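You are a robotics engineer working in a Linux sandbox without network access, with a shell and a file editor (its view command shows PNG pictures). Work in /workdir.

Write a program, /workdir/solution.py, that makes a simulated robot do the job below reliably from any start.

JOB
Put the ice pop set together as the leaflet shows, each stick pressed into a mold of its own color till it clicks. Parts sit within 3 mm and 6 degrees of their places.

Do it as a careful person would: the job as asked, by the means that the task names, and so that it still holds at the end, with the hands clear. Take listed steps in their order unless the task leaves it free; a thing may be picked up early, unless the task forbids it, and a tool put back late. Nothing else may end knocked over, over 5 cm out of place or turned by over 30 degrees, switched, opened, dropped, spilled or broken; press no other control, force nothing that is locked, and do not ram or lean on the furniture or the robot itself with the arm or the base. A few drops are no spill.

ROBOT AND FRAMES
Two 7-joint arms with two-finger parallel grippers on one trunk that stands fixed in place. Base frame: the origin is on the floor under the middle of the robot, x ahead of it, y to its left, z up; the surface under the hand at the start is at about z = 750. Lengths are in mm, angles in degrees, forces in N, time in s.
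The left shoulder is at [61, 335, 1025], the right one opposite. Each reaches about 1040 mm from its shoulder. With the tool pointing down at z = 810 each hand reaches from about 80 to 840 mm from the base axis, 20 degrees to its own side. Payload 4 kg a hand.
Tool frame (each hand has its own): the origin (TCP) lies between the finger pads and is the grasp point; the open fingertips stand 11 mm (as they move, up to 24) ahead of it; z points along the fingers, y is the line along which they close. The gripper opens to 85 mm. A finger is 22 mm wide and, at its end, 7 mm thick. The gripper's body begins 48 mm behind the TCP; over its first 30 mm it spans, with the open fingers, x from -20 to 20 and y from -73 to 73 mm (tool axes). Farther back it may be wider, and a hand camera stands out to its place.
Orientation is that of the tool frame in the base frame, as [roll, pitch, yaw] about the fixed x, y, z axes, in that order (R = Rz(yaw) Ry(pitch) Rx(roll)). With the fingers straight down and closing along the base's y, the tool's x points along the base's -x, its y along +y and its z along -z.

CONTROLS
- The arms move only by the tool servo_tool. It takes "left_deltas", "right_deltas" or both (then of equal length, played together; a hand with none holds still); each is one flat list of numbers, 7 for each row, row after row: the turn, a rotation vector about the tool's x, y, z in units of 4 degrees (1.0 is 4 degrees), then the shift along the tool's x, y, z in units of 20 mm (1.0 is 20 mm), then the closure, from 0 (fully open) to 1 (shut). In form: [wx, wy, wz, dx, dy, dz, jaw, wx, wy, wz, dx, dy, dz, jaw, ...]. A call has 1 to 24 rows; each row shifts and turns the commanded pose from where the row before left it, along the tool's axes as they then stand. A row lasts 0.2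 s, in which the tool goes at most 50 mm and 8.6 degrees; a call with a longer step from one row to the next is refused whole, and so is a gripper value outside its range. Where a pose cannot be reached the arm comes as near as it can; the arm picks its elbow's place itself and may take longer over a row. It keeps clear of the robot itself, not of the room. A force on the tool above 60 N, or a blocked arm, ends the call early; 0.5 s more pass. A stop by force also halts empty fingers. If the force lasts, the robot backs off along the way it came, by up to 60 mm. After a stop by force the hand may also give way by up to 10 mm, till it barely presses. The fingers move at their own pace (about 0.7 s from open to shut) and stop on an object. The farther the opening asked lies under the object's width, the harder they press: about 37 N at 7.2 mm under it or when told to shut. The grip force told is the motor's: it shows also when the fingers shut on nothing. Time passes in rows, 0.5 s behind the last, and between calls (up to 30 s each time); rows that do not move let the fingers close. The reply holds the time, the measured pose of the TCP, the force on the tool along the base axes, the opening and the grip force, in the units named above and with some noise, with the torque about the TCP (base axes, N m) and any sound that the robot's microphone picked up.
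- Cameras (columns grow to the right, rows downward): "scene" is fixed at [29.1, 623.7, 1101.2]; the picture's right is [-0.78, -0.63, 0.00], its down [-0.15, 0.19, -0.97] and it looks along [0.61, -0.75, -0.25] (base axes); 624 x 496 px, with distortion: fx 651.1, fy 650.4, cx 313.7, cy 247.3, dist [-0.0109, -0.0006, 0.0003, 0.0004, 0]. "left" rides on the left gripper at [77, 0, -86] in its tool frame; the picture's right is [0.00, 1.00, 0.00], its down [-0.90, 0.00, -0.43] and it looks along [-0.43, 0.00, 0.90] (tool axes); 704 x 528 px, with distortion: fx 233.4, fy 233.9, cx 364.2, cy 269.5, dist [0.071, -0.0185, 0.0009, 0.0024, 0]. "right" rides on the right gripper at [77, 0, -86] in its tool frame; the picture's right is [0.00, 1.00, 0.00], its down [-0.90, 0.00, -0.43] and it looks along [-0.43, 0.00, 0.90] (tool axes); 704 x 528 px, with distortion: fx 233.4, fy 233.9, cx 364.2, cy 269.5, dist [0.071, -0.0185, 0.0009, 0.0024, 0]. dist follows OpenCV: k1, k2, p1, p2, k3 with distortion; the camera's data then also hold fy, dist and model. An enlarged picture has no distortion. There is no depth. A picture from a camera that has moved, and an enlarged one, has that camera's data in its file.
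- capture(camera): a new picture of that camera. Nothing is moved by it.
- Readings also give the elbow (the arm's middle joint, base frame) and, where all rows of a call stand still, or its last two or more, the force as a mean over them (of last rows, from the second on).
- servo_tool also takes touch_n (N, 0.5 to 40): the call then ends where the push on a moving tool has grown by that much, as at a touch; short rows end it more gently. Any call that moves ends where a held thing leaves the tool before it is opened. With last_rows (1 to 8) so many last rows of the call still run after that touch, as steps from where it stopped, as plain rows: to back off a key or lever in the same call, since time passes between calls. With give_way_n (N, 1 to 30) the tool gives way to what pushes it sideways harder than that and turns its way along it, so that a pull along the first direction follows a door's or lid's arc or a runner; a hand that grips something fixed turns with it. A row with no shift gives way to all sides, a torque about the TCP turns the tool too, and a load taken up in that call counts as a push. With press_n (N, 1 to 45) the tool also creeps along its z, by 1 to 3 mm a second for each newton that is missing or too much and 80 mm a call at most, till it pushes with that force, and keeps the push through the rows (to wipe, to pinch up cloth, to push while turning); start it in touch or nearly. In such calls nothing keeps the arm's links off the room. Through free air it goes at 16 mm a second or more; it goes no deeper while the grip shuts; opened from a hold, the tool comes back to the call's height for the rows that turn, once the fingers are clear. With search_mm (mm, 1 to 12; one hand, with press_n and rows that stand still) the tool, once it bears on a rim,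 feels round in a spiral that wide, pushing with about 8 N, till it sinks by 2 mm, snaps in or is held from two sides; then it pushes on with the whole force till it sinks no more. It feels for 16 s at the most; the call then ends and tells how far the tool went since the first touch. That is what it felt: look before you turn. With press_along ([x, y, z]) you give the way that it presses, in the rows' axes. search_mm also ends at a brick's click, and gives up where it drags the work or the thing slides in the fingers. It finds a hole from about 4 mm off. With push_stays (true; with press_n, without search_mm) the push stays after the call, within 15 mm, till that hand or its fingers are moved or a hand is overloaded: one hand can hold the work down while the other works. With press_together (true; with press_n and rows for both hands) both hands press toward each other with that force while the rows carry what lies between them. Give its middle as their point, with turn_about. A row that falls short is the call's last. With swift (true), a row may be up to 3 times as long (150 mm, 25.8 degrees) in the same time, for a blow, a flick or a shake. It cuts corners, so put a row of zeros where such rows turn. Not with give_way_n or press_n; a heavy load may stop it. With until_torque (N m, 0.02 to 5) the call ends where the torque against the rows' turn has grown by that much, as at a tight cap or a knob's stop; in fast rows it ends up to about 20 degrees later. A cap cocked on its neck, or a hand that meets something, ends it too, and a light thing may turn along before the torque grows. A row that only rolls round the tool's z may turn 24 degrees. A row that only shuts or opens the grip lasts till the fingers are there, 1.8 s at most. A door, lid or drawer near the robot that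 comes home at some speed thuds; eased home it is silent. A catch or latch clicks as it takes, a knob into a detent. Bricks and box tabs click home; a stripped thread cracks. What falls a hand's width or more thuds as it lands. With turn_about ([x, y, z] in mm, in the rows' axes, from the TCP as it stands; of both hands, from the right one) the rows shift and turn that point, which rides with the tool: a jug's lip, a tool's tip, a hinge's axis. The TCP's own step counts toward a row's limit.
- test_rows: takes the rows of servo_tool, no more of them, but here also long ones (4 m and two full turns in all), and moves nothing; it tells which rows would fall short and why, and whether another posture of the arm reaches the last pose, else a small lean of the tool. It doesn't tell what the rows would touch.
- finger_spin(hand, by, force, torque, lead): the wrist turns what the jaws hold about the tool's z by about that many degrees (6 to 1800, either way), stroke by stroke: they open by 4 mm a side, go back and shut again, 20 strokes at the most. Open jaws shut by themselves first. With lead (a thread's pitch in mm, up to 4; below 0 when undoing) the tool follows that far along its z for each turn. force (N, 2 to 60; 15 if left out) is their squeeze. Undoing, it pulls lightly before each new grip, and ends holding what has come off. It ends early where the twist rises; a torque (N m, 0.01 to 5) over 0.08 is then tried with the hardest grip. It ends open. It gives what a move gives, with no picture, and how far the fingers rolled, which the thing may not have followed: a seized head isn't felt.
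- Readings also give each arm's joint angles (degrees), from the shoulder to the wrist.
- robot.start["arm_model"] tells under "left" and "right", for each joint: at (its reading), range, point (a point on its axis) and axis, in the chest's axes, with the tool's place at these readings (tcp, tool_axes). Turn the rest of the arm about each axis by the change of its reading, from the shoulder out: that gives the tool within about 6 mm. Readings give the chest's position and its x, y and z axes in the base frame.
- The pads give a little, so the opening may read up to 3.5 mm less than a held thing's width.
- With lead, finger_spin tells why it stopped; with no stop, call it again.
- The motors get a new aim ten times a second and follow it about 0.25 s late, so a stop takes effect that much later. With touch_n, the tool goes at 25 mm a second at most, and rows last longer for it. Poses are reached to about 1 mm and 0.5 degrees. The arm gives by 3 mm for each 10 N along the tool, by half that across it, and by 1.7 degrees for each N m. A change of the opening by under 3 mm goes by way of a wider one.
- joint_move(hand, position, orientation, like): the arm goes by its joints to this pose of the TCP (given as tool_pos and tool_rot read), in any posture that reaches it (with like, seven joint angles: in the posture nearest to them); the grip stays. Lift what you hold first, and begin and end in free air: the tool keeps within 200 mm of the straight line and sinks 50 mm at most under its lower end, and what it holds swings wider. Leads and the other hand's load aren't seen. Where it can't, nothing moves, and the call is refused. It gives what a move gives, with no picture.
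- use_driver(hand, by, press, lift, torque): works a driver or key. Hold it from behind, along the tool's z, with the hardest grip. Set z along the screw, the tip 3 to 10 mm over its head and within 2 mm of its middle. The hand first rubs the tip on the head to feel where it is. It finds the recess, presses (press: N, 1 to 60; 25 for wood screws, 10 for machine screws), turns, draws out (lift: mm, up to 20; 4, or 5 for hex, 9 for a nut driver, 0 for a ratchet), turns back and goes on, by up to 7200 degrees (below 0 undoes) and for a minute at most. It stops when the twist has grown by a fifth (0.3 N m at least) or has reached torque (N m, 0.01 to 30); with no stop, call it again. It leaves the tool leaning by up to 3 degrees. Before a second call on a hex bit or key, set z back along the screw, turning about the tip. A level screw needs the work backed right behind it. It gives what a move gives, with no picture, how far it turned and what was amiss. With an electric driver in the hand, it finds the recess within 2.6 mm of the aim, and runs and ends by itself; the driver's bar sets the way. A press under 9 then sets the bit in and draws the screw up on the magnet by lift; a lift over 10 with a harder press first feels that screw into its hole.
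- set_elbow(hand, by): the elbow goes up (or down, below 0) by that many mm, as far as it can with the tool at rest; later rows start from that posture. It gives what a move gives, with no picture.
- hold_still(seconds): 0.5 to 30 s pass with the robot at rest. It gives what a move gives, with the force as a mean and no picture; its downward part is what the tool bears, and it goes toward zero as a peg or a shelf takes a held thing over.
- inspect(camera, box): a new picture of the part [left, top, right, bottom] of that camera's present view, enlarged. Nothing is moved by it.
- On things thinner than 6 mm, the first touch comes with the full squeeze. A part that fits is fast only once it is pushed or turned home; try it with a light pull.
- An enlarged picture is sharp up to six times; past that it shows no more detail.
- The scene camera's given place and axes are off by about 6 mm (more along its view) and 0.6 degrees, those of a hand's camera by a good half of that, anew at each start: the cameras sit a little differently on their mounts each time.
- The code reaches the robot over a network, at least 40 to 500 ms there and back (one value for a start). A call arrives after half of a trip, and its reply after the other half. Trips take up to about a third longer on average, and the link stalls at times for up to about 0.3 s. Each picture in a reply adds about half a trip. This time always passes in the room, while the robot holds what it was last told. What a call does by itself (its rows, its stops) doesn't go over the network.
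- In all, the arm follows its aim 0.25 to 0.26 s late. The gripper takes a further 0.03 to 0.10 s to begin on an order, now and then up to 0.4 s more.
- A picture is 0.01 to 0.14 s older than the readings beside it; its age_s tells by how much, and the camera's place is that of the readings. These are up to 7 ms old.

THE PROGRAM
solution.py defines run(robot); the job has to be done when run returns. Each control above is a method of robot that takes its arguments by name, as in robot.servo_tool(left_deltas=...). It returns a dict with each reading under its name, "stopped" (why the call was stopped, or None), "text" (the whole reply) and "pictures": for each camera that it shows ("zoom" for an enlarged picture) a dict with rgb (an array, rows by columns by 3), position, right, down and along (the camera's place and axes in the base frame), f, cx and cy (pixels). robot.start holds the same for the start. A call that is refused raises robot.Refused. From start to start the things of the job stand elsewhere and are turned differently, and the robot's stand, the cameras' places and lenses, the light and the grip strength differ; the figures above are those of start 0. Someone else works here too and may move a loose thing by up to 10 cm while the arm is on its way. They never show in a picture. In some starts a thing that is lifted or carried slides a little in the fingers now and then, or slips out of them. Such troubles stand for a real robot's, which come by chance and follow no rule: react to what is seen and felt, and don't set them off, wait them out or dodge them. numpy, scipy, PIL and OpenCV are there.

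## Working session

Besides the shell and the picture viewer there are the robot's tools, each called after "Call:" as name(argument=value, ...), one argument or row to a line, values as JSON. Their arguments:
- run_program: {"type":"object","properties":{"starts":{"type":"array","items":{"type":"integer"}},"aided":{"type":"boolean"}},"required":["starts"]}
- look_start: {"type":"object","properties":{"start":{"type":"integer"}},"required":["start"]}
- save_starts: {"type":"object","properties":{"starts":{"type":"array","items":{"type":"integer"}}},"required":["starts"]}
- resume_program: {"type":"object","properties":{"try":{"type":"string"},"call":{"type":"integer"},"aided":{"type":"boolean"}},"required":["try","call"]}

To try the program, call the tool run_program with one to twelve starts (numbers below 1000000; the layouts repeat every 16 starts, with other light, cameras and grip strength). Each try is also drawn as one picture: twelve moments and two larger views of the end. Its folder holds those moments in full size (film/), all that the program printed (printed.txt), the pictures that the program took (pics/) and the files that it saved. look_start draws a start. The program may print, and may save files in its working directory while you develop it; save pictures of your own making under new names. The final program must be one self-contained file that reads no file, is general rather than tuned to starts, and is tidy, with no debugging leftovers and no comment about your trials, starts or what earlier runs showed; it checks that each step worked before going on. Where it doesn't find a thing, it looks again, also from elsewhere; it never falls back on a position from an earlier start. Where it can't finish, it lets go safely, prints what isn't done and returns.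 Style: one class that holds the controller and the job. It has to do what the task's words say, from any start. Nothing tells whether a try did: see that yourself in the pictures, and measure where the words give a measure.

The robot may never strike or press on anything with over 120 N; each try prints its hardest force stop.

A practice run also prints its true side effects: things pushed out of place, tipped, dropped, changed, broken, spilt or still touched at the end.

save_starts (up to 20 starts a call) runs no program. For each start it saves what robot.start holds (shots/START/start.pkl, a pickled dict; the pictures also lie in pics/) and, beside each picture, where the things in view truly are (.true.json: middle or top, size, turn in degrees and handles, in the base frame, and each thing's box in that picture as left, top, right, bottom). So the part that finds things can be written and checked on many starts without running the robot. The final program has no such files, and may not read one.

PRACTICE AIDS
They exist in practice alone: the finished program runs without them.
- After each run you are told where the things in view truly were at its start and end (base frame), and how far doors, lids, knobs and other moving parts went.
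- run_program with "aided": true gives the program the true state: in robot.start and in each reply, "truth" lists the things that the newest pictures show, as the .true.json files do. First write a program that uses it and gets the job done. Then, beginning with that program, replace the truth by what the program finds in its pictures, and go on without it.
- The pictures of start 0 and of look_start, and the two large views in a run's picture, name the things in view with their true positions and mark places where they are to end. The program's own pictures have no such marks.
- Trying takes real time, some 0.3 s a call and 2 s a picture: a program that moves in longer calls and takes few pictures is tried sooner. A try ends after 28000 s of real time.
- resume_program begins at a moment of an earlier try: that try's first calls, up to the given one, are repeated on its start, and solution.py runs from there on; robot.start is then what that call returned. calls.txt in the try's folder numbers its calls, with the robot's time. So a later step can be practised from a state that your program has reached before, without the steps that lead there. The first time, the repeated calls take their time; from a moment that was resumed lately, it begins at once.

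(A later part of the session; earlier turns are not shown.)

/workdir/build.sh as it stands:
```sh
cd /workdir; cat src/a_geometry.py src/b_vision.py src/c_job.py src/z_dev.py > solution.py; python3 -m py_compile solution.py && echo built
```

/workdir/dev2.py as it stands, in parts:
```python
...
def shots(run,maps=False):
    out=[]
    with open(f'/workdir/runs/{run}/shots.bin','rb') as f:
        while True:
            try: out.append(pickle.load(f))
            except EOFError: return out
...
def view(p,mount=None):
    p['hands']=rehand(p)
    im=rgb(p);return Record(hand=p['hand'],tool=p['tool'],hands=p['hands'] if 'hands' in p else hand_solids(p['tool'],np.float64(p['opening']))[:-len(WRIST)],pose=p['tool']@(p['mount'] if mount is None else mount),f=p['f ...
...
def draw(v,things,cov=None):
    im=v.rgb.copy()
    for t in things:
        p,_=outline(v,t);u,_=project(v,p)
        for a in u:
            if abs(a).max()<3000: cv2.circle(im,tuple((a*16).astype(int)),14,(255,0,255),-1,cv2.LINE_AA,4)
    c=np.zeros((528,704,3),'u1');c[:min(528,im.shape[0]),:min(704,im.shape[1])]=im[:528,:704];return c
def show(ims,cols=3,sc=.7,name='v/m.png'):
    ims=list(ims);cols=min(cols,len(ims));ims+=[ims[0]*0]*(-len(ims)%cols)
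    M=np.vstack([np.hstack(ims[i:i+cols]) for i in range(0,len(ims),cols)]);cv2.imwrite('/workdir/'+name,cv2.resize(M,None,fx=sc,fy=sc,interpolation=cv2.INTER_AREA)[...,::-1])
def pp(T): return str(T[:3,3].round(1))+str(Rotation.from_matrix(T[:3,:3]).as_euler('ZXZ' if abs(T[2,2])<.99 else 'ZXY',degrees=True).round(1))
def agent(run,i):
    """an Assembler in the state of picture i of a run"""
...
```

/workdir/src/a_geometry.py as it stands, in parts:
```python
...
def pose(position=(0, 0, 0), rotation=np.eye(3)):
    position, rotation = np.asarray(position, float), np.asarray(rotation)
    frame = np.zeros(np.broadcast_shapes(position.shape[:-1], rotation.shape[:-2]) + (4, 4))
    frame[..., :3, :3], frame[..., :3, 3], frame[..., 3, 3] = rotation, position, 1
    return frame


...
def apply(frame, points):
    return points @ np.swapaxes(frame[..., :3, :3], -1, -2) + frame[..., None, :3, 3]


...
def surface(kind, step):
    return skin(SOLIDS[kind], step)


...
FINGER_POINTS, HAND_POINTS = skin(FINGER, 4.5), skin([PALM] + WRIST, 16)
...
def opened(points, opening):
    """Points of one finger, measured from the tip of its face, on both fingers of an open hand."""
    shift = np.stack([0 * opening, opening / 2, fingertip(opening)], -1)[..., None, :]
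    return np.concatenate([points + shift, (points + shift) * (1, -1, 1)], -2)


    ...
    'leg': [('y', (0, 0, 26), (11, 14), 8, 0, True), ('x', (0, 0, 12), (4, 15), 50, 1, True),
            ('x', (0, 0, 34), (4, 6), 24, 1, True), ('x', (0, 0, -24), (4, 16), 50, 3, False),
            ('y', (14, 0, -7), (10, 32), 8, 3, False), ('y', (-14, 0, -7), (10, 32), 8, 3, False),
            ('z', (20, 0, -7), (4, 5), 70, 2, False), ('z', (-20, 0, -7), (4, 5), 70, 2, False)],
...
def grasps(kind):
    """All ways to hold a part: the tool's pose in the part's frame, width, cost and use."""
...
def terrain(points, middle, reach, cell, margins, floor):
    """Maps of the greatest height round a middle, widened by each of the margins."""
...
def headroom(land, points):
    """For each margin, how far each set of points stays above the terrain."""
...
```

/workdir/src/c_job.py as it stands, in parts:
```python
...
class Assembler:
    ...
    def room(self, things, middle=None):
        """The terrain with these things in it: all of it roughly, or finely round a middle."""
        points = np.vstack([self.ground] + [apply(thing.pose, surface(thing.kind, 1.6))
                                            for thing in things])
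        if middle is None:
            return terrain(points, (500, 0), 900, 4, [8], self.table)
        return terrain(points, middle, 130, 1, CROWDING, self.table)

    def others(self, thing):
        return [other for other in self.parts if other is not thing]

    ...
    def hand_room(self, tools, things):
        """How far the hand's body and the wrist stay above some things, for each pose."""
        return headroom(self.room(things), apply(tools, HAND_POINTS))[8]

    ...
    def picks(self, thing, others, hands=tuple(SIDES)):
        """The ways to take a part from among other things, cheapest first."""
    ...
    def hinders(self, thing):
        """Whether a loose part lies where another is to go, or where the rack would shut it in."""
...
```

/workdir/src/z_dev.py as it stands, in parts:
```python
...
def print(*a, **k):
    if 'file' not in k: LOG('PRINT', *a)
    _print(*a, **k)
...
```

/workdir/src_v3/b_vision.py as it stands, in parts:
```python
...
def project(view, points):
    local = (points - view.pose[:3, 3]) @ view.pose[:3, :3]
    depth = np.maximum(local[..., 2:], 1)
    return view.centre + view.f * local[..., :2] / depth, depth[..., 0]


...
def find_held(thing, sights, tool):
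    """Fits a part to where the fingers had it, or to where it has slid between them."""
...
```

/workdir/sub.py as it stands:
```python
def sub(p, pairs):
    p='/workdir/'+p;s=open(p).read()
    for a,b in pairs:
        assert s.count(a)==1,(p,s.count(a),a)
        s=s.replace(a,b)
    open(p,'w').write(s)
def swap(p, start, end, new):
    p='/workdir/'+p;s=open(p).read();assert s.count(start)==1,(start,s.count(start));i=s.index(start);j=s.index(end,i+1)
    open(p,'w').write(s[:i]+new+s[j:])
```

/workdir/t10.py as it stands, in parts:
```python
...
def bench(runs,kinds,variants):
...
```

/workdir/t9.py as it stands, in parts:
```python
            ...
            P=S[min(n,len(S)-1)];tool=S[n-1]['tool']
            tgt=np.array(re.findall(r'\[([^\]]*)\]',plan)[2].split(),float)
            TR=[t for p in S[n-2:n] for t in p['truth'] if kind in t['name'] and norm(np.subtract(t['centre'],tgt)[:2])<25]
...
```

```bash
cd /workdir; awk '$1>=2143 && $1<=2320' runs/015_start22/log.txt | grep -v '^[0-9]* #[0-9]* \(red\|green\|yellow\|blue\) \[' | grep -v ' check .* 0\.[89]' | grep -v 'white \(plate\|foot\) \[' | cut -c1-230
```

```text
2143 #277 placed 0.96 [-0.   0.1 -0.5 -0.2  0.3  0.2] err [-0.5  0.3 -0.5] tilt 1/0
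2143 #277 PLAN green mold [715.1 184.6 805.1] left 30.6 44.6 1.4 [-0.3  0.  -1. ] [ 601.6 -114.9  816.5] True 2143.3
2149 #277 travel left 1 [30. 44. -2. 66. -0. 71. 68.] [ 16.  46.  13.  66. -20.  57.  37.] 0.7
2151 #278 before grasp 0.94 [ 0.   0.  -0.8 -0.1  0.6 -0. ] err [-0.2  0.1  0.1] tilt 0/0
2155 #278 down -0.5 [ 0.  -0.1  0.3  0.   0.2  0.5]
2156 #278 width 30.4 30.6
2160 #278 travel left 1 [ 15.  42.  12.  59. -17.  67.  35.] [ 30.  55. -11.  32.  -3.  86.  62.] 0.7
2164 #280 in hand 0.86 [ 0.4 -0.2 -1.5 -0.9  0.3  0.8] err [-0.1  1.3 -0.9] tilt 1/1
2164 #280 base 0.88 [-0.  -0.   0.   0.   0.4  0. ] err [-0.6 -0.  -0.6] tilt 1/0
2172 #280 press 1.0 [ 0.5 -0.4  1. ] [-0.1, -0.7, 3.0] False
2176 #282 placed 0.97 [ 0.2 -0.1  4.4  0.4 -0.7 -0.8] err [ 0.7  1.3 -1.2] tilt 0/0
2176 #282 askew (np.float64(-18.4001103868853), np.float64(30.6))
2179 #282 travel left 1 [ 30.  57. -12.  42.  -3.  75.  66.] [ 30.  56. -12.  45.  -3.  72.  59.] 0.2
2180 #283 before grasp 0.93 [-0.  -0.  -0.2 -0.6  0.7  0. ] err [-0.   0.7 -1.2] tilt 0/0
2183 #283 down 1.2 [ 0.1 -0.2  0.2  0.1 -0.1 -1.3]
2185 #283 width 30.3 30.6
2188 #283 press -0.7 [ 0.6  0.2 -0.7] [0.2, -0.3, 2.6] False
2192 #285 placed 0.96 [-0.1 -0.2 -0.9  0.1  0.2 -0.1] err [-0.2  0.1 -0.5] tilt 1/0
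2192 #285 PLAN red mold [339.9 303.7 762.5] left 50.8 64.8 5.5 [ 0.   1.  -0.3] [620.9  11.6 839.9] True 2191.7
2197 #285 travel left 1 [ 30.  57. -10.  42.  -5.  74.  64.] [  43.   19.   28.  116.   -0.   60. -101.] 3.7
2207 #286 before grasp 0.97 [ 0.  -0.2  0.   0.5  0.1  0. ] err [ 0.4 -0.3 -0.6] tilt 86/86
2211 #286 down 0.2 [ 0.3  0.1 -0.3  0.  -0.3 -0.1]
2213 #286 width 50.8 50.8
2216 #286 travel left 2 [ 54.  20.  42. 116.  -4.  62. -96.] [  19.   48.  -42.  122.  -43.  -82. -145.] 3.8
2230 #288 in hand 0.78 [-1.8  0.7  0.2 -0.5 -0.1  0.8] err [ 0.4  0.9 -0.2] tilt 1/1
2230 #288 base 0.88 [ 0.   0.1  0.  -0.9  0.1  0.1] err [-0.4  0.8 -0.5] tilt 1/0
2237 #288 press 2.7 [0.8 0.8 2.7] [0.7, 0.0, 0.2] False
2241 #290 placed 0.77 [-0.1  0.   2.7  0.2  0.   0.3] err [1.1 0.2 0.4] tilt 1/0
2241 #290 askew (np.float64(-18.734323100482488), np.float64(30.6))
2244 #290 travel left 2 [  18.   50.  -40.  123.  -39.  -82. -147.] [  30.   53.    0.   49.    0.   78. -114.] 3.3
2255 #292 before grasp 0.08 [-0.  -0.  -0.1 -0.1  0.3 -0. ] err [1.4 0.3 0.4] tilt 1/0
2255 #292 PRINT the red mold is no longer where it was; looking again
2258 #292 travel left 1 [  30.   53.   -0.   48.    1.   79. -114.] [  73.   25.    0.  105.   47.   63. -152.] 1.7
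2261 #293 travel left 1 [  73.   24.    1.  105.   47.   62. -151.] [  39.   43.  -14.   63.   35.   75. -104.] 1.2
2265 #294 travel left 1 [  40.   43.  -11.   63.   34.   75. -103.] [  16.   39.    0.   61.    6.   78. -107.] 0.6
2268 #295 travel left 1 [  16.   39.    1.   61.    6.   78. -107.] [ -38.  -15.  -54.  122.   -5.   44. -147.] 1.8
2272 #296 travel left 1 [ -41.  -14.  -56.  121.   -4.   44. -146.] [ -11.   -2.    0.  115.   -4.   48. -120.] 1.1
2276 #297 travel left 1 [ -17.   -2.   -5.  115.   -4.   48. -119.] [  3.  26.   0.  84.  12.  61. -99.] 0.6
2279 #298 travel left 1 [   1.   26.   -2.   84.   13.   61. -100.] [-98.  11. -41.  99. -41.  97. -16.] 3.2
2285 #298 travel right 1 [-64.   5.  -1. 102. -44.  96. -10.] [ 29.   4.   0. 114.   1.  40. 104.] 2.3
2292 #299 travel right 1 [ 27.   4.  -2. 114.   1.  40. 105.] [ 15.  31.   0.  80. -11.  55.  81.] 0.7
2295 #300 travel right 1 [ 14.  31.  -1.  80. -10.  55.  81.] [-11.  24.   0.  94. -25.  51.  69.] 0.5
2298 #301 travel right 1 [-11.  24.   0.  94. -25.  51.  70.] [ -7.  -0.   0. 120. -19.  43. 153.] 2.0
2303 #302 travel right 1 [-14.   0.  -7. 120. -19.  44. 153.] [-110.   27.  -70.  113.  -15.   53.  149.] 3.3
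2310 #303 travel right 1 [-108.   29.  -68.  111.  -13.   53.  147.] [-47.  29. -19.  89. -20.  57.  86.] 1.4
2315 #304 check white foot True 0.07 at [581.9 -47.7 774.7]
2315 #304 check blue leg True 0.04 at [598.1  58.9 810.5]
2315 #304 check blue leg True 0.04 at [ 565.4 -154.6  808.7]
2315 #304 check white plate True 0.16 at [584.1 -49.  851.8]
2315 #304 check yellow mold True 0.06 at [616.6 -52.4 817.1]
2315 #304 check red mold True 0.08 at [552.6 -44.  816.9]
2315 #304 check green mold True 0.18 err [ -1.8 -12.3   1.9] tilt 1/0
2315 #304 check green mold True 0.06 at [ 607.6 -115.5  815.4]
2315 #304 check red mold False 0.21 err [ -2.6 -11.4  -0.5] tilt 2/0
2315 #304 check green mold False 0.08 at [ 607.9 -115.1  815.3]
2315 #304 check green mold False 0.27 err [-0.8 -6.1  1.9] tilt 1/0
2315 #304 check blue leg False 0.13 at [ 566.  -156.4  809.5]
2315 #304 check blue leg False 0.04 at [598.1  58.9 810.5]
2315 #304 check white plate False 0.19 at [586.2 -51.  850.9]
2315 #304 check red mold False 0.14 at [620.8  17.6 817.4]
2315 #304 check yellow mold False 0.18 at [618.4 -49.9 818.8]
2315 #304 check yellow mold False 0.03 at [ 295.2 -281.   765.5]
2315 #304 check white plate False 0.62 err [ 0.2  0.1 -0.6] tilt 1/0
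2315 #304 found red mold 0.98 err [0.3 0.1 0.1] tilt 1/0
2315 #304 found yellow mold 0.92 err [0.9 0.5 0.3] tilt 94/94
2315 #304 found green mold 0.93 err [ 2.8 -0.2 -0.8] tilt 4/0
2315 #304 found green mold 0.94 err [0.4 0.4 0.8] tilt 1/0
2315 #304 found blue leg 0.74 at [601.   65.6 797.1]
2315 #304 found red mold 0.64 err [8.3 4.4 0.2] tilt 170/0
2315 #304 found yellow mold 0.64 err [ 0.8 -6.5 10.4] tilt 154/0
2315 #304 travel right 1 [-47.  30. -19.  88. -20.  57.  86.] [ -8.  12. -42. 107.  -2.  66.  57.] 0.9
```

```bash
cd /workdir; python3 dev2.py 015_start22 286 287 288 289 290 291; grep -n 'time 22[345]\| 22[345][0-9]\.' runs/015_start22/calls.txt | head -20 | cut -c1-250
```

```text
925:925 2230.2 s inspect
926:926 2230.7 s inspect
927:927 2233.1 s joint_move
928:928 2235.4 s servo_tool
929:929 2237.1 s servo_tool
930:930 2238.2 s servo_tool
931:931 2239.8 s servo_tool
932:932 2241.3 s servo_tool
933:933 2241.5 s inspect
934:934 2242.0 s inspect
935:935 2244.4 s servo_tool
936:936 2249.6 s joint_move
937:937 2255.1 s joint_move
938:938 2255.3 s inspect
939:939 2255.8 s inspect
940:940 2257.5 s servo_tool
```

View /workdir/v/m.png

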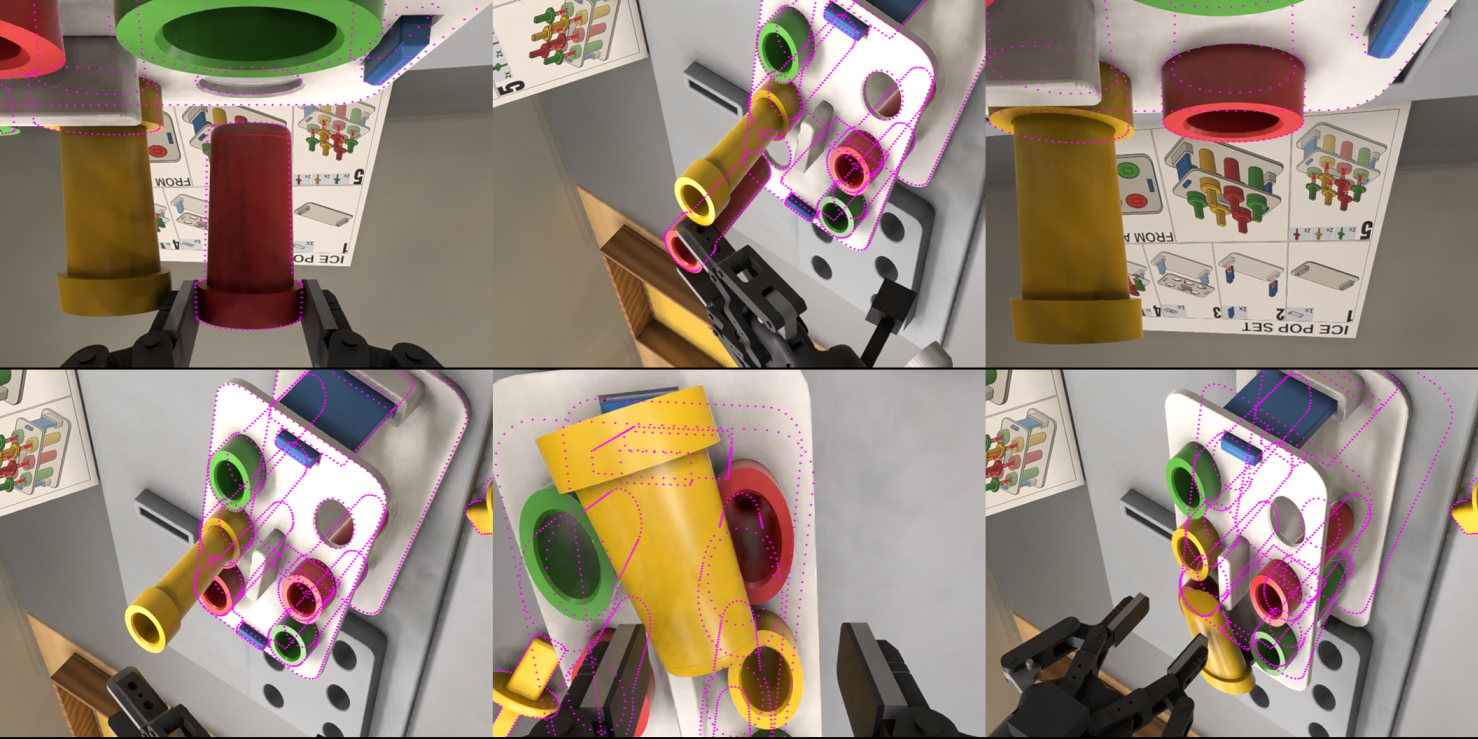

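```bash
cd /workdir; f(){ awk -v a=$2 -v b=$3 '$1>=a && $1<=b' runs/$1/log.txt | grep -v '^[0-9]* #[0-9]* \(red\|green\|yellow\|blue\) \[' | grep -v ' check .* 0\.[89]' | grep -v 'white \(plate\|foot\) \[' | grep -v 'travel .* 1 \[' | cut -c1-210; }; f 015_start31 877 927; echo; f 015_start31 1082 1130; echo; grep -E 'PLAN|PRINT|FORCED|thud|leant|before grasp 0.[0-6]' runs/015_start28/log.txt | tail -22 | cut -c1-190; echo;  grep -E 'PLAN|PRINT|FORCED|thud|leant|found blue' runs/015_start30/log.txt | cut -c1-190
cat > span.sh <<'E'
# span.sh RUN T0 T1
awk -v a=$2 -v b=$3 '$1>=a && $1<=b' runs/$1/log.txt | grep -v '^[0-9]* #[0-9]* \(red\|green\|yellow\|blue\) \[' | grep -v ' check .* 0\.[89]' | grep -v 'white \(plate\|foot\) \[' | grep -v 'travel .* 1 \[' | sed 's/; the commanded pose is now the measured one//' | cut -c1-${4:-200}
E
```

```text
877 #117 placed 0.93 [ 0.1 -0.4 -0.8  0.4  0.3  1.6] err [ 0.  -0.9  1.2] tilt 1/2
877 #117 PLAN green stick [ 472.6 -353.4  767.6] right 22.0 36.0 6.1 [0. 1. 0.] [556.2  93.5 856.9] True 877.0
887 #118 before grasp 0.92 [-0.   0.2  0.  -0.3 -0.2  0.2] err [ 0.2 -0.3 -0.4] tilt 103/103
896 #118 down 0.3 [ 0.1 -0.   0.1  0.5 -0.4 -0.1]
898 #118 width 22.0 22.0
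913 #120 in hand 0.61 [-0.2  1.2  0.8 -1.6 -0.4  0.2] err [-0.2 -0.   0.9] tilt 1/0
913 #120 base 0.85 [-0.  -0.   0.   0.7  0.5 -0. ] err [ 0.2 -1.2 -1.1] tilt 1/0
917 #120   > servo_tool ['heard: snap']
920 #120 press 0.9 [-0.5  1.1  0.9] [-3.2, -0.1, 12.1] True
926 #122 placed 0.8 [-0.3  0.2  5.7 -0.4  1.6  0.5] err [ 1.3 -0.9 -0.6] tilt 1/0
926 #122 PLAN red stick [ 738.  -281.6  778.8] right 22.0 36.0 4.0 [-0.  -0.9  0.5] [ 729.3 -269.3  778.9] False 925.7

1082 #143 placed 0.9 [ 0.6  0.2 -0.4 -0.4 -0.3  2. ] err [-0.  -0.5  1. ] tilt 0/0
1082 #143 PLAN yellow stick [ 667.5 -442.4  767.4] right 22.0 36.0 5.9 [0.  1.  0.3] [ 399.9 -390.8  766.9] False 1082.3
1104 #143 travel right 2 [-70.  11.   3. 109. -48. 101.  40.] [ -21.   54.  -36.   44. -150.  -86.  -10.] 5.6
1116 #144 before grasp 0.88 [-0.   0.5  0.1  0.4  0.1 -0.4] err [-0.  -0.7  0.4] tilt 103/104
1120 #144 down -0.3 [-0.2 -0.1 -0.2 -0.1 -0.1  0.3]
1121 #144 width 22.0 22.0
1124 #144 FORCED DROP yellow stick 0.0
1124 #144   > servo_tool ['heard: thud']
1125 #144   > servo_tool ['heard: thud']
1127 #144 PRINT the yellow stick slipped out; looking again

724 #93   > servo_tool ['heard: thud']
726 #93 PRINT the yellow mold slipped out; looking again
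787 #105 PLAN green mold [388.3 140.7 763. ] right 50.8 64.8 5.4 [-0.  -1.  -0.3] [506.4 144.5 839. ] True 786.8
850 #110 PLAN yellow mold [413.5  79.4 769.7] right 50.8 64.8 5.1 [-0. -1. -0.] [506.9  16.7 839.1] True 849.8
895 #115 PLAN green mold [404.2 426.6 763.1] left 50.8 64.8 6.9 [ 0.   0.5 -0.9] [570.2  16.2 828.6] True 894.9
949 #120 PLAN red mold [509.3 547.3 762.4] left 50.8 64.8 7.7 [-0.  -0.9 -0.5] [569.8 144.5 839.5] True 948.6
991 #125 PLAN yellow stick [ 511.7 -214.9  810.8] left 22.0 36.0 0.5 [-0.  -0.5 -0.9] [570.2  80.5 857.3] True 991.0
1044 #130 PLAN red stick [ 655.8 -210.7  778.2] right 22.0 36.0 3.6 [-0. -1. -0.] [569.7 144.8 857.6] True 1044.2
1092 #133 PRINT the red stick slipped out; looking again
1157 #145 PLAN red stick [572.3 144.8 869.4] left 11.0 25.0 -19.8 [-0.3  0.  -1. ] [570.4 144.1 857.2] True 1157.2
1194 #148 PLAN green stick [ 451.5 -325.8  778.2] left 22.0 36.0 5.1 [-0.  -1.  -0.3] [570.3  16.1 857.3] True 1193.5
1246 #153 PLAN green stick [ 440.3 -387.8  767. ] right 22.0 36.0 4.9 [-0. -1. -0.] [506.4 144.2 856.7] True 1245.8
1311 #158 PLAN yellow stick [403.6 -85.7 766.6] right 22.0 36.0 2.9 [0.  1.  0.3] [347.9 -69.7 766.6] False 1311.2
1362 #161 PLAN yellow stick [347.9 -69.7 766.6] right 22.0 36.0 2.3 [ 0.   1.  -0.3] [506.3  16.2 856.8] True 1362.4
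1408 #166 PLAN red stick [ 330.2 -257.9  766.5] right 22.0 36.0 7.6 [-0.  -0.9  0.5] [ 347.8 -249.7  766.6] False 1408.0
1435 #167 FORCED DROP red stick 1.0
1437 #167   > servo_tool ['heard: thud']
1440 #167 PRINT the red stick slipped out; looking again
1507 #179 PLAN red stick [ 192.3 -186.2  764.9] left 22.0 36.0 7.2 [-0.  -1.   0.3] [ 287.9 -129.6  766.6] False 1506.7
1544 #181 before grasp 0.19 [ 0.   0.4 -0.  -1.3  0.   0.1] at [ 192.2 -184.9  764.9]
1544 #181 PRINT the red stick is no longer where it was; looking again
1718 #205 PRINT Not done: red stick

121 #25 found blue leg 0.97 err [ 0.3 -0.1 -1.6] tilt 0/0
121 #25 found blue leg 0.9 err [ 0.5  0.6 -0.7] tilt 1/0
121 #25 PLAN blue leg [ 743.5 -144.4  803.3] right 8 22 0.4 [ 0.3  0.  -1. ] [587.2 138.2 809.1] True 120.7
165 #26 FORCED DROP blue leg 1.0
167 #26   > servo_tool ['heard: thud']
169 #26 PRINT the blue leg slipped out; looking again
226 #38 found blue leg 0.9 err [ 0.6  0.7 -0.8] tilt 91/90
226 #38 PLAN blue leg [743.5 205.1 802.5] left 8 22 0.4 [ 0.3  0.  -1. ] [587.9 -77.6 809.9] True 226.5
257 #39 FORCED DROP blue leg 0.93
260 #39   > servo_tool ['heard: thud']
262 #39 PRINT the blue leg slipped out; looking again
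320 #51 found blue leg 0.79 err [ 1.1 -1.4 -1.2] tilt 1/0
320 #51 PLAN blue leg [598.1 -58.4 808.8] right 8 22 5.5 [ 0.  0. -1.] [368.2  -0.2 792. ] False 319.8
358 #52 FORCED DROP blue leg 0.0
358 #52   > servo_tool ['heard: thud']
360 #52 PRINT the blue leg slipped out; looking again
422 #64 found blue leg 0.95 err [-0.3 -0.3 -0.6] tilt 64/65
422 #64 PLAN blue leg [595.7 -59.3 788.4] left 50 64 3.4 [ 0.   1.  -0.3] [398.1  29.9 753.8] False 421.5
466 #67 PLAN blue leg [398.1  29.9 753.8] right 50 64 5.7 [ 0.   0.7 -0.7] [587.5 138.1 809.4] True 466.0
515 #72 PLAN blue leg [730.5 125.9 771.7] left 50 64 9.8 [0.  1.  0.3] [398.   59.9 753.8] False 514.8
546 #73 FORCED DROP blue leg 1.0
550 #73   > servo_tool ['heard: thud']
552 #73 PRINT the blue leg slipped out; looking again
614 #85 found blue leg 0.93 err [ 0.3 -0.   0.1] tilt 90/90
614 #85 PLAN blue leg [398.3  78.  754.1] left 50 64 6.6 [-0.  -0.9 -0.5] [587.9 -77.7 809.7] True 614.4
644 #86 FORCED DROP blue leg 0.95
649 #86   > servo_tool ['heard: thud']
651 #86 PRINT the blue leg slipped out; looking again
712 #98 found blue leg 0.98 err [ 0.4 -0.2  0.8] tilt 92/90
712 #98 PLAN green stick [ 508.5 -153.7  779. ] left 22.0 36.0 4.0 [-0. -1. -0.] [ 398.6 -180.1  767.1] False 712.5
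829 #113 PRINT Not done: blue leg, white plate, yellow mold, red mold, red mold, green mold, green mold, yellow mold, red stick, yellow stick, green stick, green stick, red stick, yellow sti
```

```bash
cd /workdir; cat > t15.py <<'E'
from dev2 import *
a=agent('015_start30',112)
t=[t for t in a.parts if t.kind=='leg' and not t.seated][0]
print(pp(t.pose),a.hinders(t))
P=a.picks(t,a.others(t));print(len(P),[(p.width,round(p.cost,1)) for p in P[:5]])
S=shots('015_start30')
best=sorted(range(101,113),key=lambda i:norm(S[i]['tool'][:3,3]-t.pose[:3,3]))[:2]
ims=[]
for i in best:
    v=view(S[i]);im=draw(v,[t]);u=project(v,t.pose[:3,3])[0].astype(int);x,y=np.clip(u,(110,82),(704-110,528-82));ims.append(cv2.resize(im[y-82:y+82,x-110:x+110],(704,528)))
show(ims)
E
python3 t15.py
```

```text
[ 616.4 -115.2  769.8][90.2 91.5  8.3] False
0 []
```

View /workdir/v/m.png

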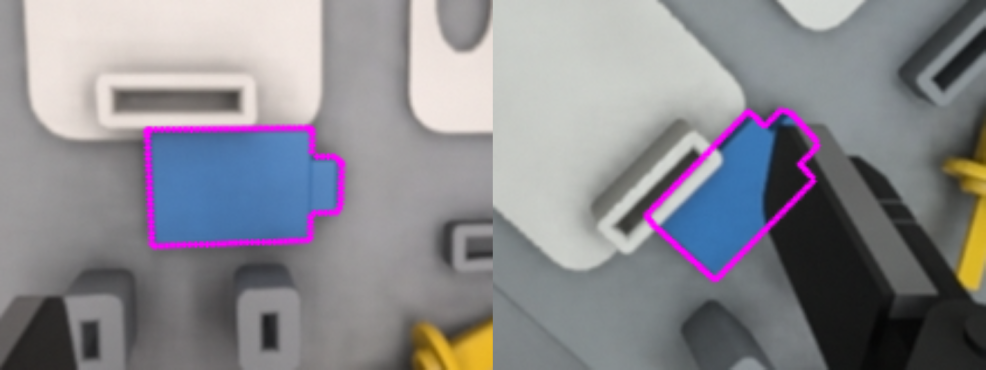

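```bash
cd /workdir; cat > t15.py <<'E'
from dev2 import *
a=agent('015_start30',112);self=a
thing=[t for t in a.parts if t.kind=='leg' and not t.seated][0];others=a.others(thing)
middle = thing.pose[:3, 3]
grasp, width, cost, fitting = grasps(thing.kind)
tools = thing.pose @ grasp
keep = np.flatnonzero(tools[:, 2, 2] < -.45);print(len(keep))
keep = keep[self.hand_room(tools[keep], others + [thing]) > 3];print(len(keep))
near = self.room(others, middle)
r=headroom(near,apply(tools[keep],opened(FINGER_POINTS,width[keep])))[1]
r7=headroom(near,apply(tools[keep],opened(FINGER_POINTS,width[keep]+7)))[1]
points = apply(thing.pose, surface(thing.kind, 1.6))
own = terrain(points, middle, 130, 1, [1], 0)
ro=headroom(own,apply(tools[keep],opened(FINGER_POINTS,width[keep]+7)))[1]
for i in np.argsort(-np.minimum(r,r7))[:40:2]:
    k=keep[i];print(width[k],grasp[k][:3,2].round(2),grasp[k][:3,3],r[i].round(1),r7[i].round(1),ro[i].round(1))
print(pp(a.parts[0].pose))
E
python3 t15.py
```

```text
794
151
24 [-0.  -0.9 -0.5] [ 0.  25.2 43.6] 2.9 2.8 2.8
24 [-0.  -0.9 -0.5] [ 0.  23.9 47.8] 1.5 1.4 4.9
24 [-0.  -0.9 -0.5] [ 0.  22.6 47.1] 0.2 0.1 3.6
24 [-0.  -0.9 -0.5] [ 0.  22.6 52.1] 0.1 0.0 15.1
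70 [-0. -1.  0.] [25.  18.5 -7. ] -11.0 -8.6 1.3
70 [-0.3 -1.   0. ] [20.6 20.7 -7. ] -11.1 -8.5 4.3
50 [-0. -1. -0.] [  0.   23.2 -29. ] -11.5 -10.3 11.3
50 [-0. -1. -0.] [  0.   23.2 -24. ] -11.7 -10.4 11.3
50 [-0. -1. -0.] [  0.   23.2 -19. ] -11.8 -10.6 11.3
50 [-0.  -1.   0.3] [  0.   23.8 -35.4] -11.8 -11.0 11.1
70 [-0.3 -1.   0. ] [25.2 19.3 -7. ] -11.9 -9.5 4.3
70 [-0.3 -1.   0. ] [29.8 17.8 -7. ] -12.6 -10.3 40.7
70 [-0. -1.  0.] [25.  15.5 -7. ] -14.0 -11.6 2.5
70 [-0.5 -0.9  0. ] [25.7 18.6 -7. ] -14.2 -12.0 5.8
50 [-0. -1. -0.] [  0.   20.2 -29. ] -14.5 -13.2 12.5
50 [-0. -1. -0.] [  0.   20.2 -24. ] -14.6 -13.4 12.5
50 [-0. -1. -0.] [  0.   20.2 -19. ] -14.8 -13.5 12.5
70 [-0.5 -0.9  0. ] [30.  17.3 -7. ] -14.9 -12.7 6.7
70 [-0.7 -0.7  0. ] [32. 17. -7.] -15.3 -13.4 11.0
70 [-0.5 -0.9  0. ] [25.  17.3 -7. ] -15.6 -13.4 4.2
[587.8  30.2 775. ][-89.8   0.3   0. ]
```

```bash
cd /workdir; cat > e.py <<'E'
from sub import *
sub('src/a_geometry.py',[("""            ('x', (0, 0, 34), (4, 6), 24, 1, True), ('x', (0, 0, -24), (4, 16), 50, 3, False),
""","""            ('x', (0, 0, 36), (4, 5), 24, 1, True), ('x', (0, 0, -24), (4, 16), 50, 3, False),
""")])
E
python3 e.py; cat >> t15.py <<'E'
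P=a.picks(thing,others);print(len(P),[(p.width,round(p.cost,1),p.grasp[:3,2].round(1)) for p in P[:5]])
E
python3 t15.py | cut -c1-300 | sed -n '1,12p;$p'; cat t10.py
```

```text
820
167
24 [-0.  -1.  -0.3] [ 0.  28.2 38.5] 7.0 5.9 2.3
24 [-0. -1. -0.] [ 0.  26.2 41. ] 5.7 5.7 12.2
24 [-0.  -1.  -0.3] [ 0.  26.7 43.2] 4.4 4.4 2.5
24 [-0.  -1.  -0.3] [ 0.  25.3 47.8] 2.9 2.8 13.3
24 [-0. -1. -0.] [ 0.  23.2 41. ] 2.8 2.8 13.3
24 [-0.  -0.9 -0.5] [ 0.  25.2 45.6] 2.8 2.8 4.2
24 [-0.  -0.9 -0.5] [ 0.  23.9 44.8] 1.6 1.5 1.5
24 [-0.  -0.9 -0.5] [ 0.  23.9 49.8] 1.4 1.4 5.0
24 [-0.  -0.9 -0.5] [ 0.  22.6 49.1] 0.2 0.1 3.4
24 [-0.  -1.  -0.3] [ 0.  22.4 47. ] 0.0 -0.0 11.6
6 [(np.int64(24), np.float64(6.4), array([-0., -1., -0.])), (np.int64(24), np.float64(7.7), array([-0., -1., -0.])), (np.int64(24), np.float64(7.8), array([-0., -1., -0.])), (np.int64(24), np.float64(9.1), array([-0., -1., -0.])), (np.int64(24), np.float64(11.7), array([-0. , -1. , -0.3]))]
# in-hand benchmark
import re,dev2,os
from t7 import *
wrap=lambda a:(a+90)%180-90
def cases(run):
    f=f'/tmp/held_{run}.pkl'
    if os.path.exists(f): return pickle.load(open(f,'rb'))
    S=shots(run);out=[]
    for l in open(f'runs/{run}/log.txt'):
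        w=l.split();n=int(w[1][1:])
        if w[2]=='PLAN': kind=w[4];hand=re.search(r'(left|right) ',l).group(1);width=re.search(r'(left|right) ([\d.]+)',l).group(2)
        if w[2]=='in': out.append((n,kind,hand,width,S[n-2:n]))
    pickle.dump(out,open(f,'wb'));return out
def bench(runs,kinds,variants):
    R={k:[] for k in variants}
    for run in runs:
        a=agent(run,20)
        for n,kind,hand,width,P in cases(run):
            if kind not in kinds: continue
            a.parts=things(P[1]);V=[view(p) for p in P];tool=next(v.tool for v in V if v.hand==hand)
            th=min((t for t in a.parts if t.kind==kind),key=lambda t:norm(t.pose[:3,3]-tool[:3,3]));T0=th.pose
            TR=[t for p in P for t in p['truth'] if kind in t['name'] and th.colour in t['name']]
            if not TR: continue
            t=min(TR,key=lambda t:norm(t['centre']-th.pose[:3,3]));si=a.sights(th,V)
            for k,f in variants.items():
                th.pose=T0;fit=f(th,si,tool);e=th.pose[:3,3]-t['centre']
                ey=wrap(np.degrees(np.arctan2(th.pose[1,0],th.pose[0,0]))-t['yaw']) if t['tilt']<10 else 0;et=np.degrees(np.arccos(th.pose[2,2]))-t['tilt']
                R[k].append((f'{run[2:3]}.{run[9:]}#{n} {kind[0]}{width[:2]} tz{tool[2,2]:.1f}',fit,*e,ey,et))
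    for k,r in R.items():
        A=np.array([x[1:] for x in r]);print('==',k,len(r),'fit %.2f'%A[:,0].mean(),'mean',A[:,1:].mean(0).round(2).tolist(),'rms',np.sqrt((A[:,1:]**2).mean(0)).round(2).tolist())
        for x in r:
            if x[1]<.65 or norm(x[2:5])>2.8 or abs(x[5])>2.5 or abs(x[6])>3: print('  ',x[0],'%.2f'%x[1],np.array(x[2:5]),'yaw %.1f tilt %.0f'%x[5:])
def with_prior(G):
    def f(th,si,tool):
        k=dev2.HELD_ROUND;dev2.HELD_ROUND=G;r=find_held(th,si,tool);dev2.HELD_ROUND=k;return r
    return f
RUNS=[f'011_start{k}' for k in (0,1,2,5,6,8,9)]+[f'012_start{k}' for k in (3,4,7,10,11,12,13,14,15)]
if __name__=='__main__':
    bench(RUNS,['mold'],{'tight':find_held,'loose':with_prior((4,4,4,2,.5,2)),'looser':with_prior((8,4,8,2,.5,2))})
```

```bash
cd /workdir; cat > t16.py <<'E'
from t10 import *
def with_flat(G):
    def f(th,si,tool):
        k=dev2.HELD_FLAT;dev2.HELD_FLAT=G;r=find_held(th,si,tool);dev2.HELD_FLAT=k;return r
    return f
RUNS=[f'013_start{k}' for k in (16,17,18,23,24,25,27,29)]+[f'015_start{k}' for k in (19,20,21,22,26,28,31,32,33)]
bench(RUNS,['stick'],{'tight':find_held,'loose':with_flat((4,4,4,2,.5,2)),'looser':with_flat((8,4,8,2,.5,2))})
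E
time python3 t16.py
```

```text
== tight 151 fit 0.89 mean [0.32, 0.02, 0.15, -0.0, 0.12] rms [0.69, 0.49, 0.63, 1.04, 0.65]
   3.18#125 s22 tz-0.3 0.67 [ 2.8 -0.1  0.7] yaw -0.8 tilt 3
   3.23#81 s22 tz-0.2 0.90 [ 0.   0.3 -0.4] yaw -3.4 tilt 1
   3.27#106 s6. tz-0.9 0.90 [0.8 2.3 1.7] yaw 0.0 tilt -1
   5.19#130 s22 tz-0.2 0.64 [1.2 0.3 0.3] yaw 0.4 tilt -1
   5.20#163 s22 tz-0.2 0.65 [ 1.3 -0.4  0.7] yaw 1.3 tilt 2
   5.21#190 s22 tz0.0 0.93 [ 0.7 -0.1  0.3] yaw -2.7 tilt 0
   5.31#120 s22 tz0.0 0.61 [-0.2 -0.   0.9] yaw -6.5 tilt 1
== loose 151 fit 0.89 mean [0.34, 0.05, 0.14, 0.03, 0.14] rms [0.71, 0.52, 0.7, 1.24, 0.69]
   3.16#81 s22 tz0.0 0.88 [-0.1 -0.6  0.4] yaw -2.9 tilt 1
   3.18#125 s22 tz-0.3 0.68 [ 2.8 -0.1  0.6] yaw 0.3 tilt 3
   3.24#115 s22 tz-0.3 0.67 [ 0.9 -0.1  0.6] yaw 2.9 tilt -0
   3.25#119 s22 tz-0.3 0.84 [0.8 0.2 0.6] yaw -3.7 tilt 1
   3.27#101 s22 tz-0.3 0.68 [ 1.  -0.5  0.5] yaw 2.7 tilt -1
   3.27#106 s6. tz-0.9 0.91 [0.8 2.5 1.8] yaw 0.0 tilt -1
   3.29#97 s12 tz-0.9 0.81 [ 0.9  2.7 -3.5] yaw 0.0 tilt -0
   5.20#163 s22 tz-0.2 0.64 [ 1.3 -0.4  0.7] yaw 0.8 tilt 2
   5.20#179 s22 tz-0.2 0.96 [1.  0.5 0.1] yaw -2.9 tilt 0
   5.21#198 s22 tz-0.3 0.73 [ 1.2  0.  -0.1] yaw 3.7 tilt 1
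   5.26#224 s22 tz0.0 0.81 [ 0.9 -0.1  1.1] yaw 2.6 tilt 1
   5.28#151 s22 tz-0.3 0.95 [ 0.8  0.5 -0.7] yaw -2.9 tilt 0
   5.31#120 s22 tz0.0 0.65 [2.1 0.1 1.2] yaw -3.8 tilt 2
== looser 151 fit 0.89 mean [0.33, 0.02, 0.16, 0.22, 0.15] rms [0.69, 0.47, 0.65, 1.88, 0.64]
   3.16#81 s22 tz0.0 0.88 [-0.1 -0.7  0.4] yaw -3.2 tilt 1
   3.16#91 s22 tz-0.0 0.93 [-0.1  0.3 -0.3] yaw -3.1 tilt 0
   3.18#94 s22 tz-0.3 0.91 [ 1.1 -0.4  0. ] yaw 3.3 tilt 1
   3.18#125 s22 tz-0.3 0.68 [ 2.8 -0.1  0.6] yaw 1.3 tilt 3
   3.18#143 s22 tz0.0 0.80 [ 0.3 -0.4  0.5] yaw 3.5 tilt -0
   3.23#97 s22 tz-0.7 0.81 [ 1.2  0.1 -0.1] yaw 3.3 tilt 0
   3.24#102 s22 tz0.0 0.89 [ 0.2 -0.5  0.2] yaw -3.3 tilt 1
   3.24#115 s22 tz-0.3 0.68 [ 1.  -0.   0.5] yaw 4.1 tilt 0
   3.25#103 s22 tz-0.3 0.72 [ 0.9 -0.6  0.2] yaw 5.7 tilt 1
   3.25#119 s22 tz-0.3 0.84 [0.9 0.2 0.5] yaw -4.8 tilt 1
   3.27#101 s22 tz-0.3 0.67 [ 1.  -0.5  0.3] yaw 4.4 tilt -1
   3.27#106 s6. tz-0.9 0.91 [0.8 2.5 1.8] yaw 0.0 tilt -1
   3.29#84 s22 tz-0.3 0.85 [-0.2  0.6 -0.2] yaw -2.6 tilt 0
   3.29#92 s22 tz0.0 0.92 [-0.8  0.3  0.1] yaw -2.7 tilt 1
   5.19#130 s22 tz-0.2 0.70 [1.2 0.2 0.6] yaw 3.1 tilt 1
   5.20#163 s22 tz-0.2 0.74 [ 0.4 -0.8  0.6] yaw 9.5 tilt 2
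   5.20#179 s22 tz-0.2 0.96 [1.  0.5 0.1] yaw -3.7 tilt 0
   5.21#198 s22 tz-0.3 0.66 [ 0.9 -0.   0.4] yaw 3.6 tilt 1
   5.22#473 s22 tz0.0 0.72 [0.2 0.3 0.7] yaw 3.7 tilt 1
   5.26#190 s22 tz-0.3 0.91 [ 0.6 -0.5  0.4] yaw 3.1 tilt -0
   5.26#224 s22 tz0.0 0.80 [ 0.9 -0.1  1.1] yaw 2.8 tilt 1
   5.28#151 s22 tz-0.3 0.94 [ 0.8  0.5 -0.7] yaw -3.8 tilt 0
   5.28#156 s22 tz0.0 0.68 [0.6 0.1 0.4] yaw 4.9 tilt -0
   5.31#115 s22 tz-0.3 0.87 [ 1.2 -0.4  0.5] yaw 2.6 tilt 1
   5.31#141 s22 tz0.0 0.87 [ 0.3  0.2 -0.1] yaw -3.6 tilt -0
   5.33#159 s22 tz0.0 0.76 [ 0.3 -0.6 -0.1] yaw 3.2 tilt 1
real	3m0.505s
user	2m35.616s
sys	0m5.851s
```

```bash
cd /workdir; cat > t17.py <<'E'
import re
from t7 import *
wrap=lambda a:(a+90)%180-90
R={'mold':[],'stick':[]}
for run in sys.argv[1:]:
    S=shots(run);plan=None
    for l in open(f'runs/{run}/log.txt'):
        w=l.split();n=int(w[1][1:])
        if w[2]=='PLAN': plan=l;kind=w[4]
        if plan and kind in R and 'True' in plan and w[2]=='placed':
            tgt=np.array(re.findall(r'\[([^\]]*)\]',plan)[2].split(),float)
            TR=[t for p in S[n-2:n] for t in p['truth'] if kind in t['name'] and norm(np.subtract(t['centre'],tgt)[:2])<15]
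            PL=[t for p in S[n-2:n] for t in p['truth'] if 'plate' in t['name']]
            if not TR or not PL: continue
            d=np.array(re.findall(r'\[([^\]]*)\]',l)[0].split(),float)
            R[kind].append((wrap(TR[-1]['yaw']-PL[0]['yaw']),d[2],float(w[3])))
for k,r in R.items():
    r=np.array(r);e=r[:,1]-r[:,0];print(k,len(r),'true rms',r[:,0].std().round(2),'err mean/rms/max',e.mean().round(2),e.std().round(2),abs(e).max().round(1))
    print('  big:',[tuple(x.round(1).tolist()) for x in r if max(abs(x[0]),abs(x[1]))>2.9])
E
python3 t17.py 013_start{16,17,18,23,24,25,27,29} 015_start{19,20,21,26,28,31,32,33}
```

```text
mold 104 true rms 1.76 err mean/rms/max -0.12 0.75 3.5
  big: [(4.0, 2.8, 1.0), (3.0, 2.5, 1.0), (-4.0, -2.8, 1.0), (3.0, 3.4, 1.0), (4.0, 4.2, 1.0), (-3.0, -2.3, 1.0), (4.0, 1.7, 0.9), (4.0, 3.9, 1.0), (3.0, 2.0, 1.0), (4.0, 2.7, 1.0), (-4.0, -2.7, 1.0), (5.0, 4.6, 1.0), (6.0, 5.1, 1.0), (4.0, 5.1, 1.0), (-3.0, -1.0, 1.0), (4.0, 5.9, 1.0)]
stick 94 true rms 1.34 err mean/rms/max -0.32 1.24 5.1
  big: [(-3.0, -3.2, 0.9), (3.0, 3.6, 0.9), (0.0, -3.5, 0.9), (0.0, -5.1, 0.9), (-1.0, -3.3, 0.9), (-1.0, -3.2, 0.9), (3.0, 2.5, 0.9), (7.0, 5.7, 0.8)]
```

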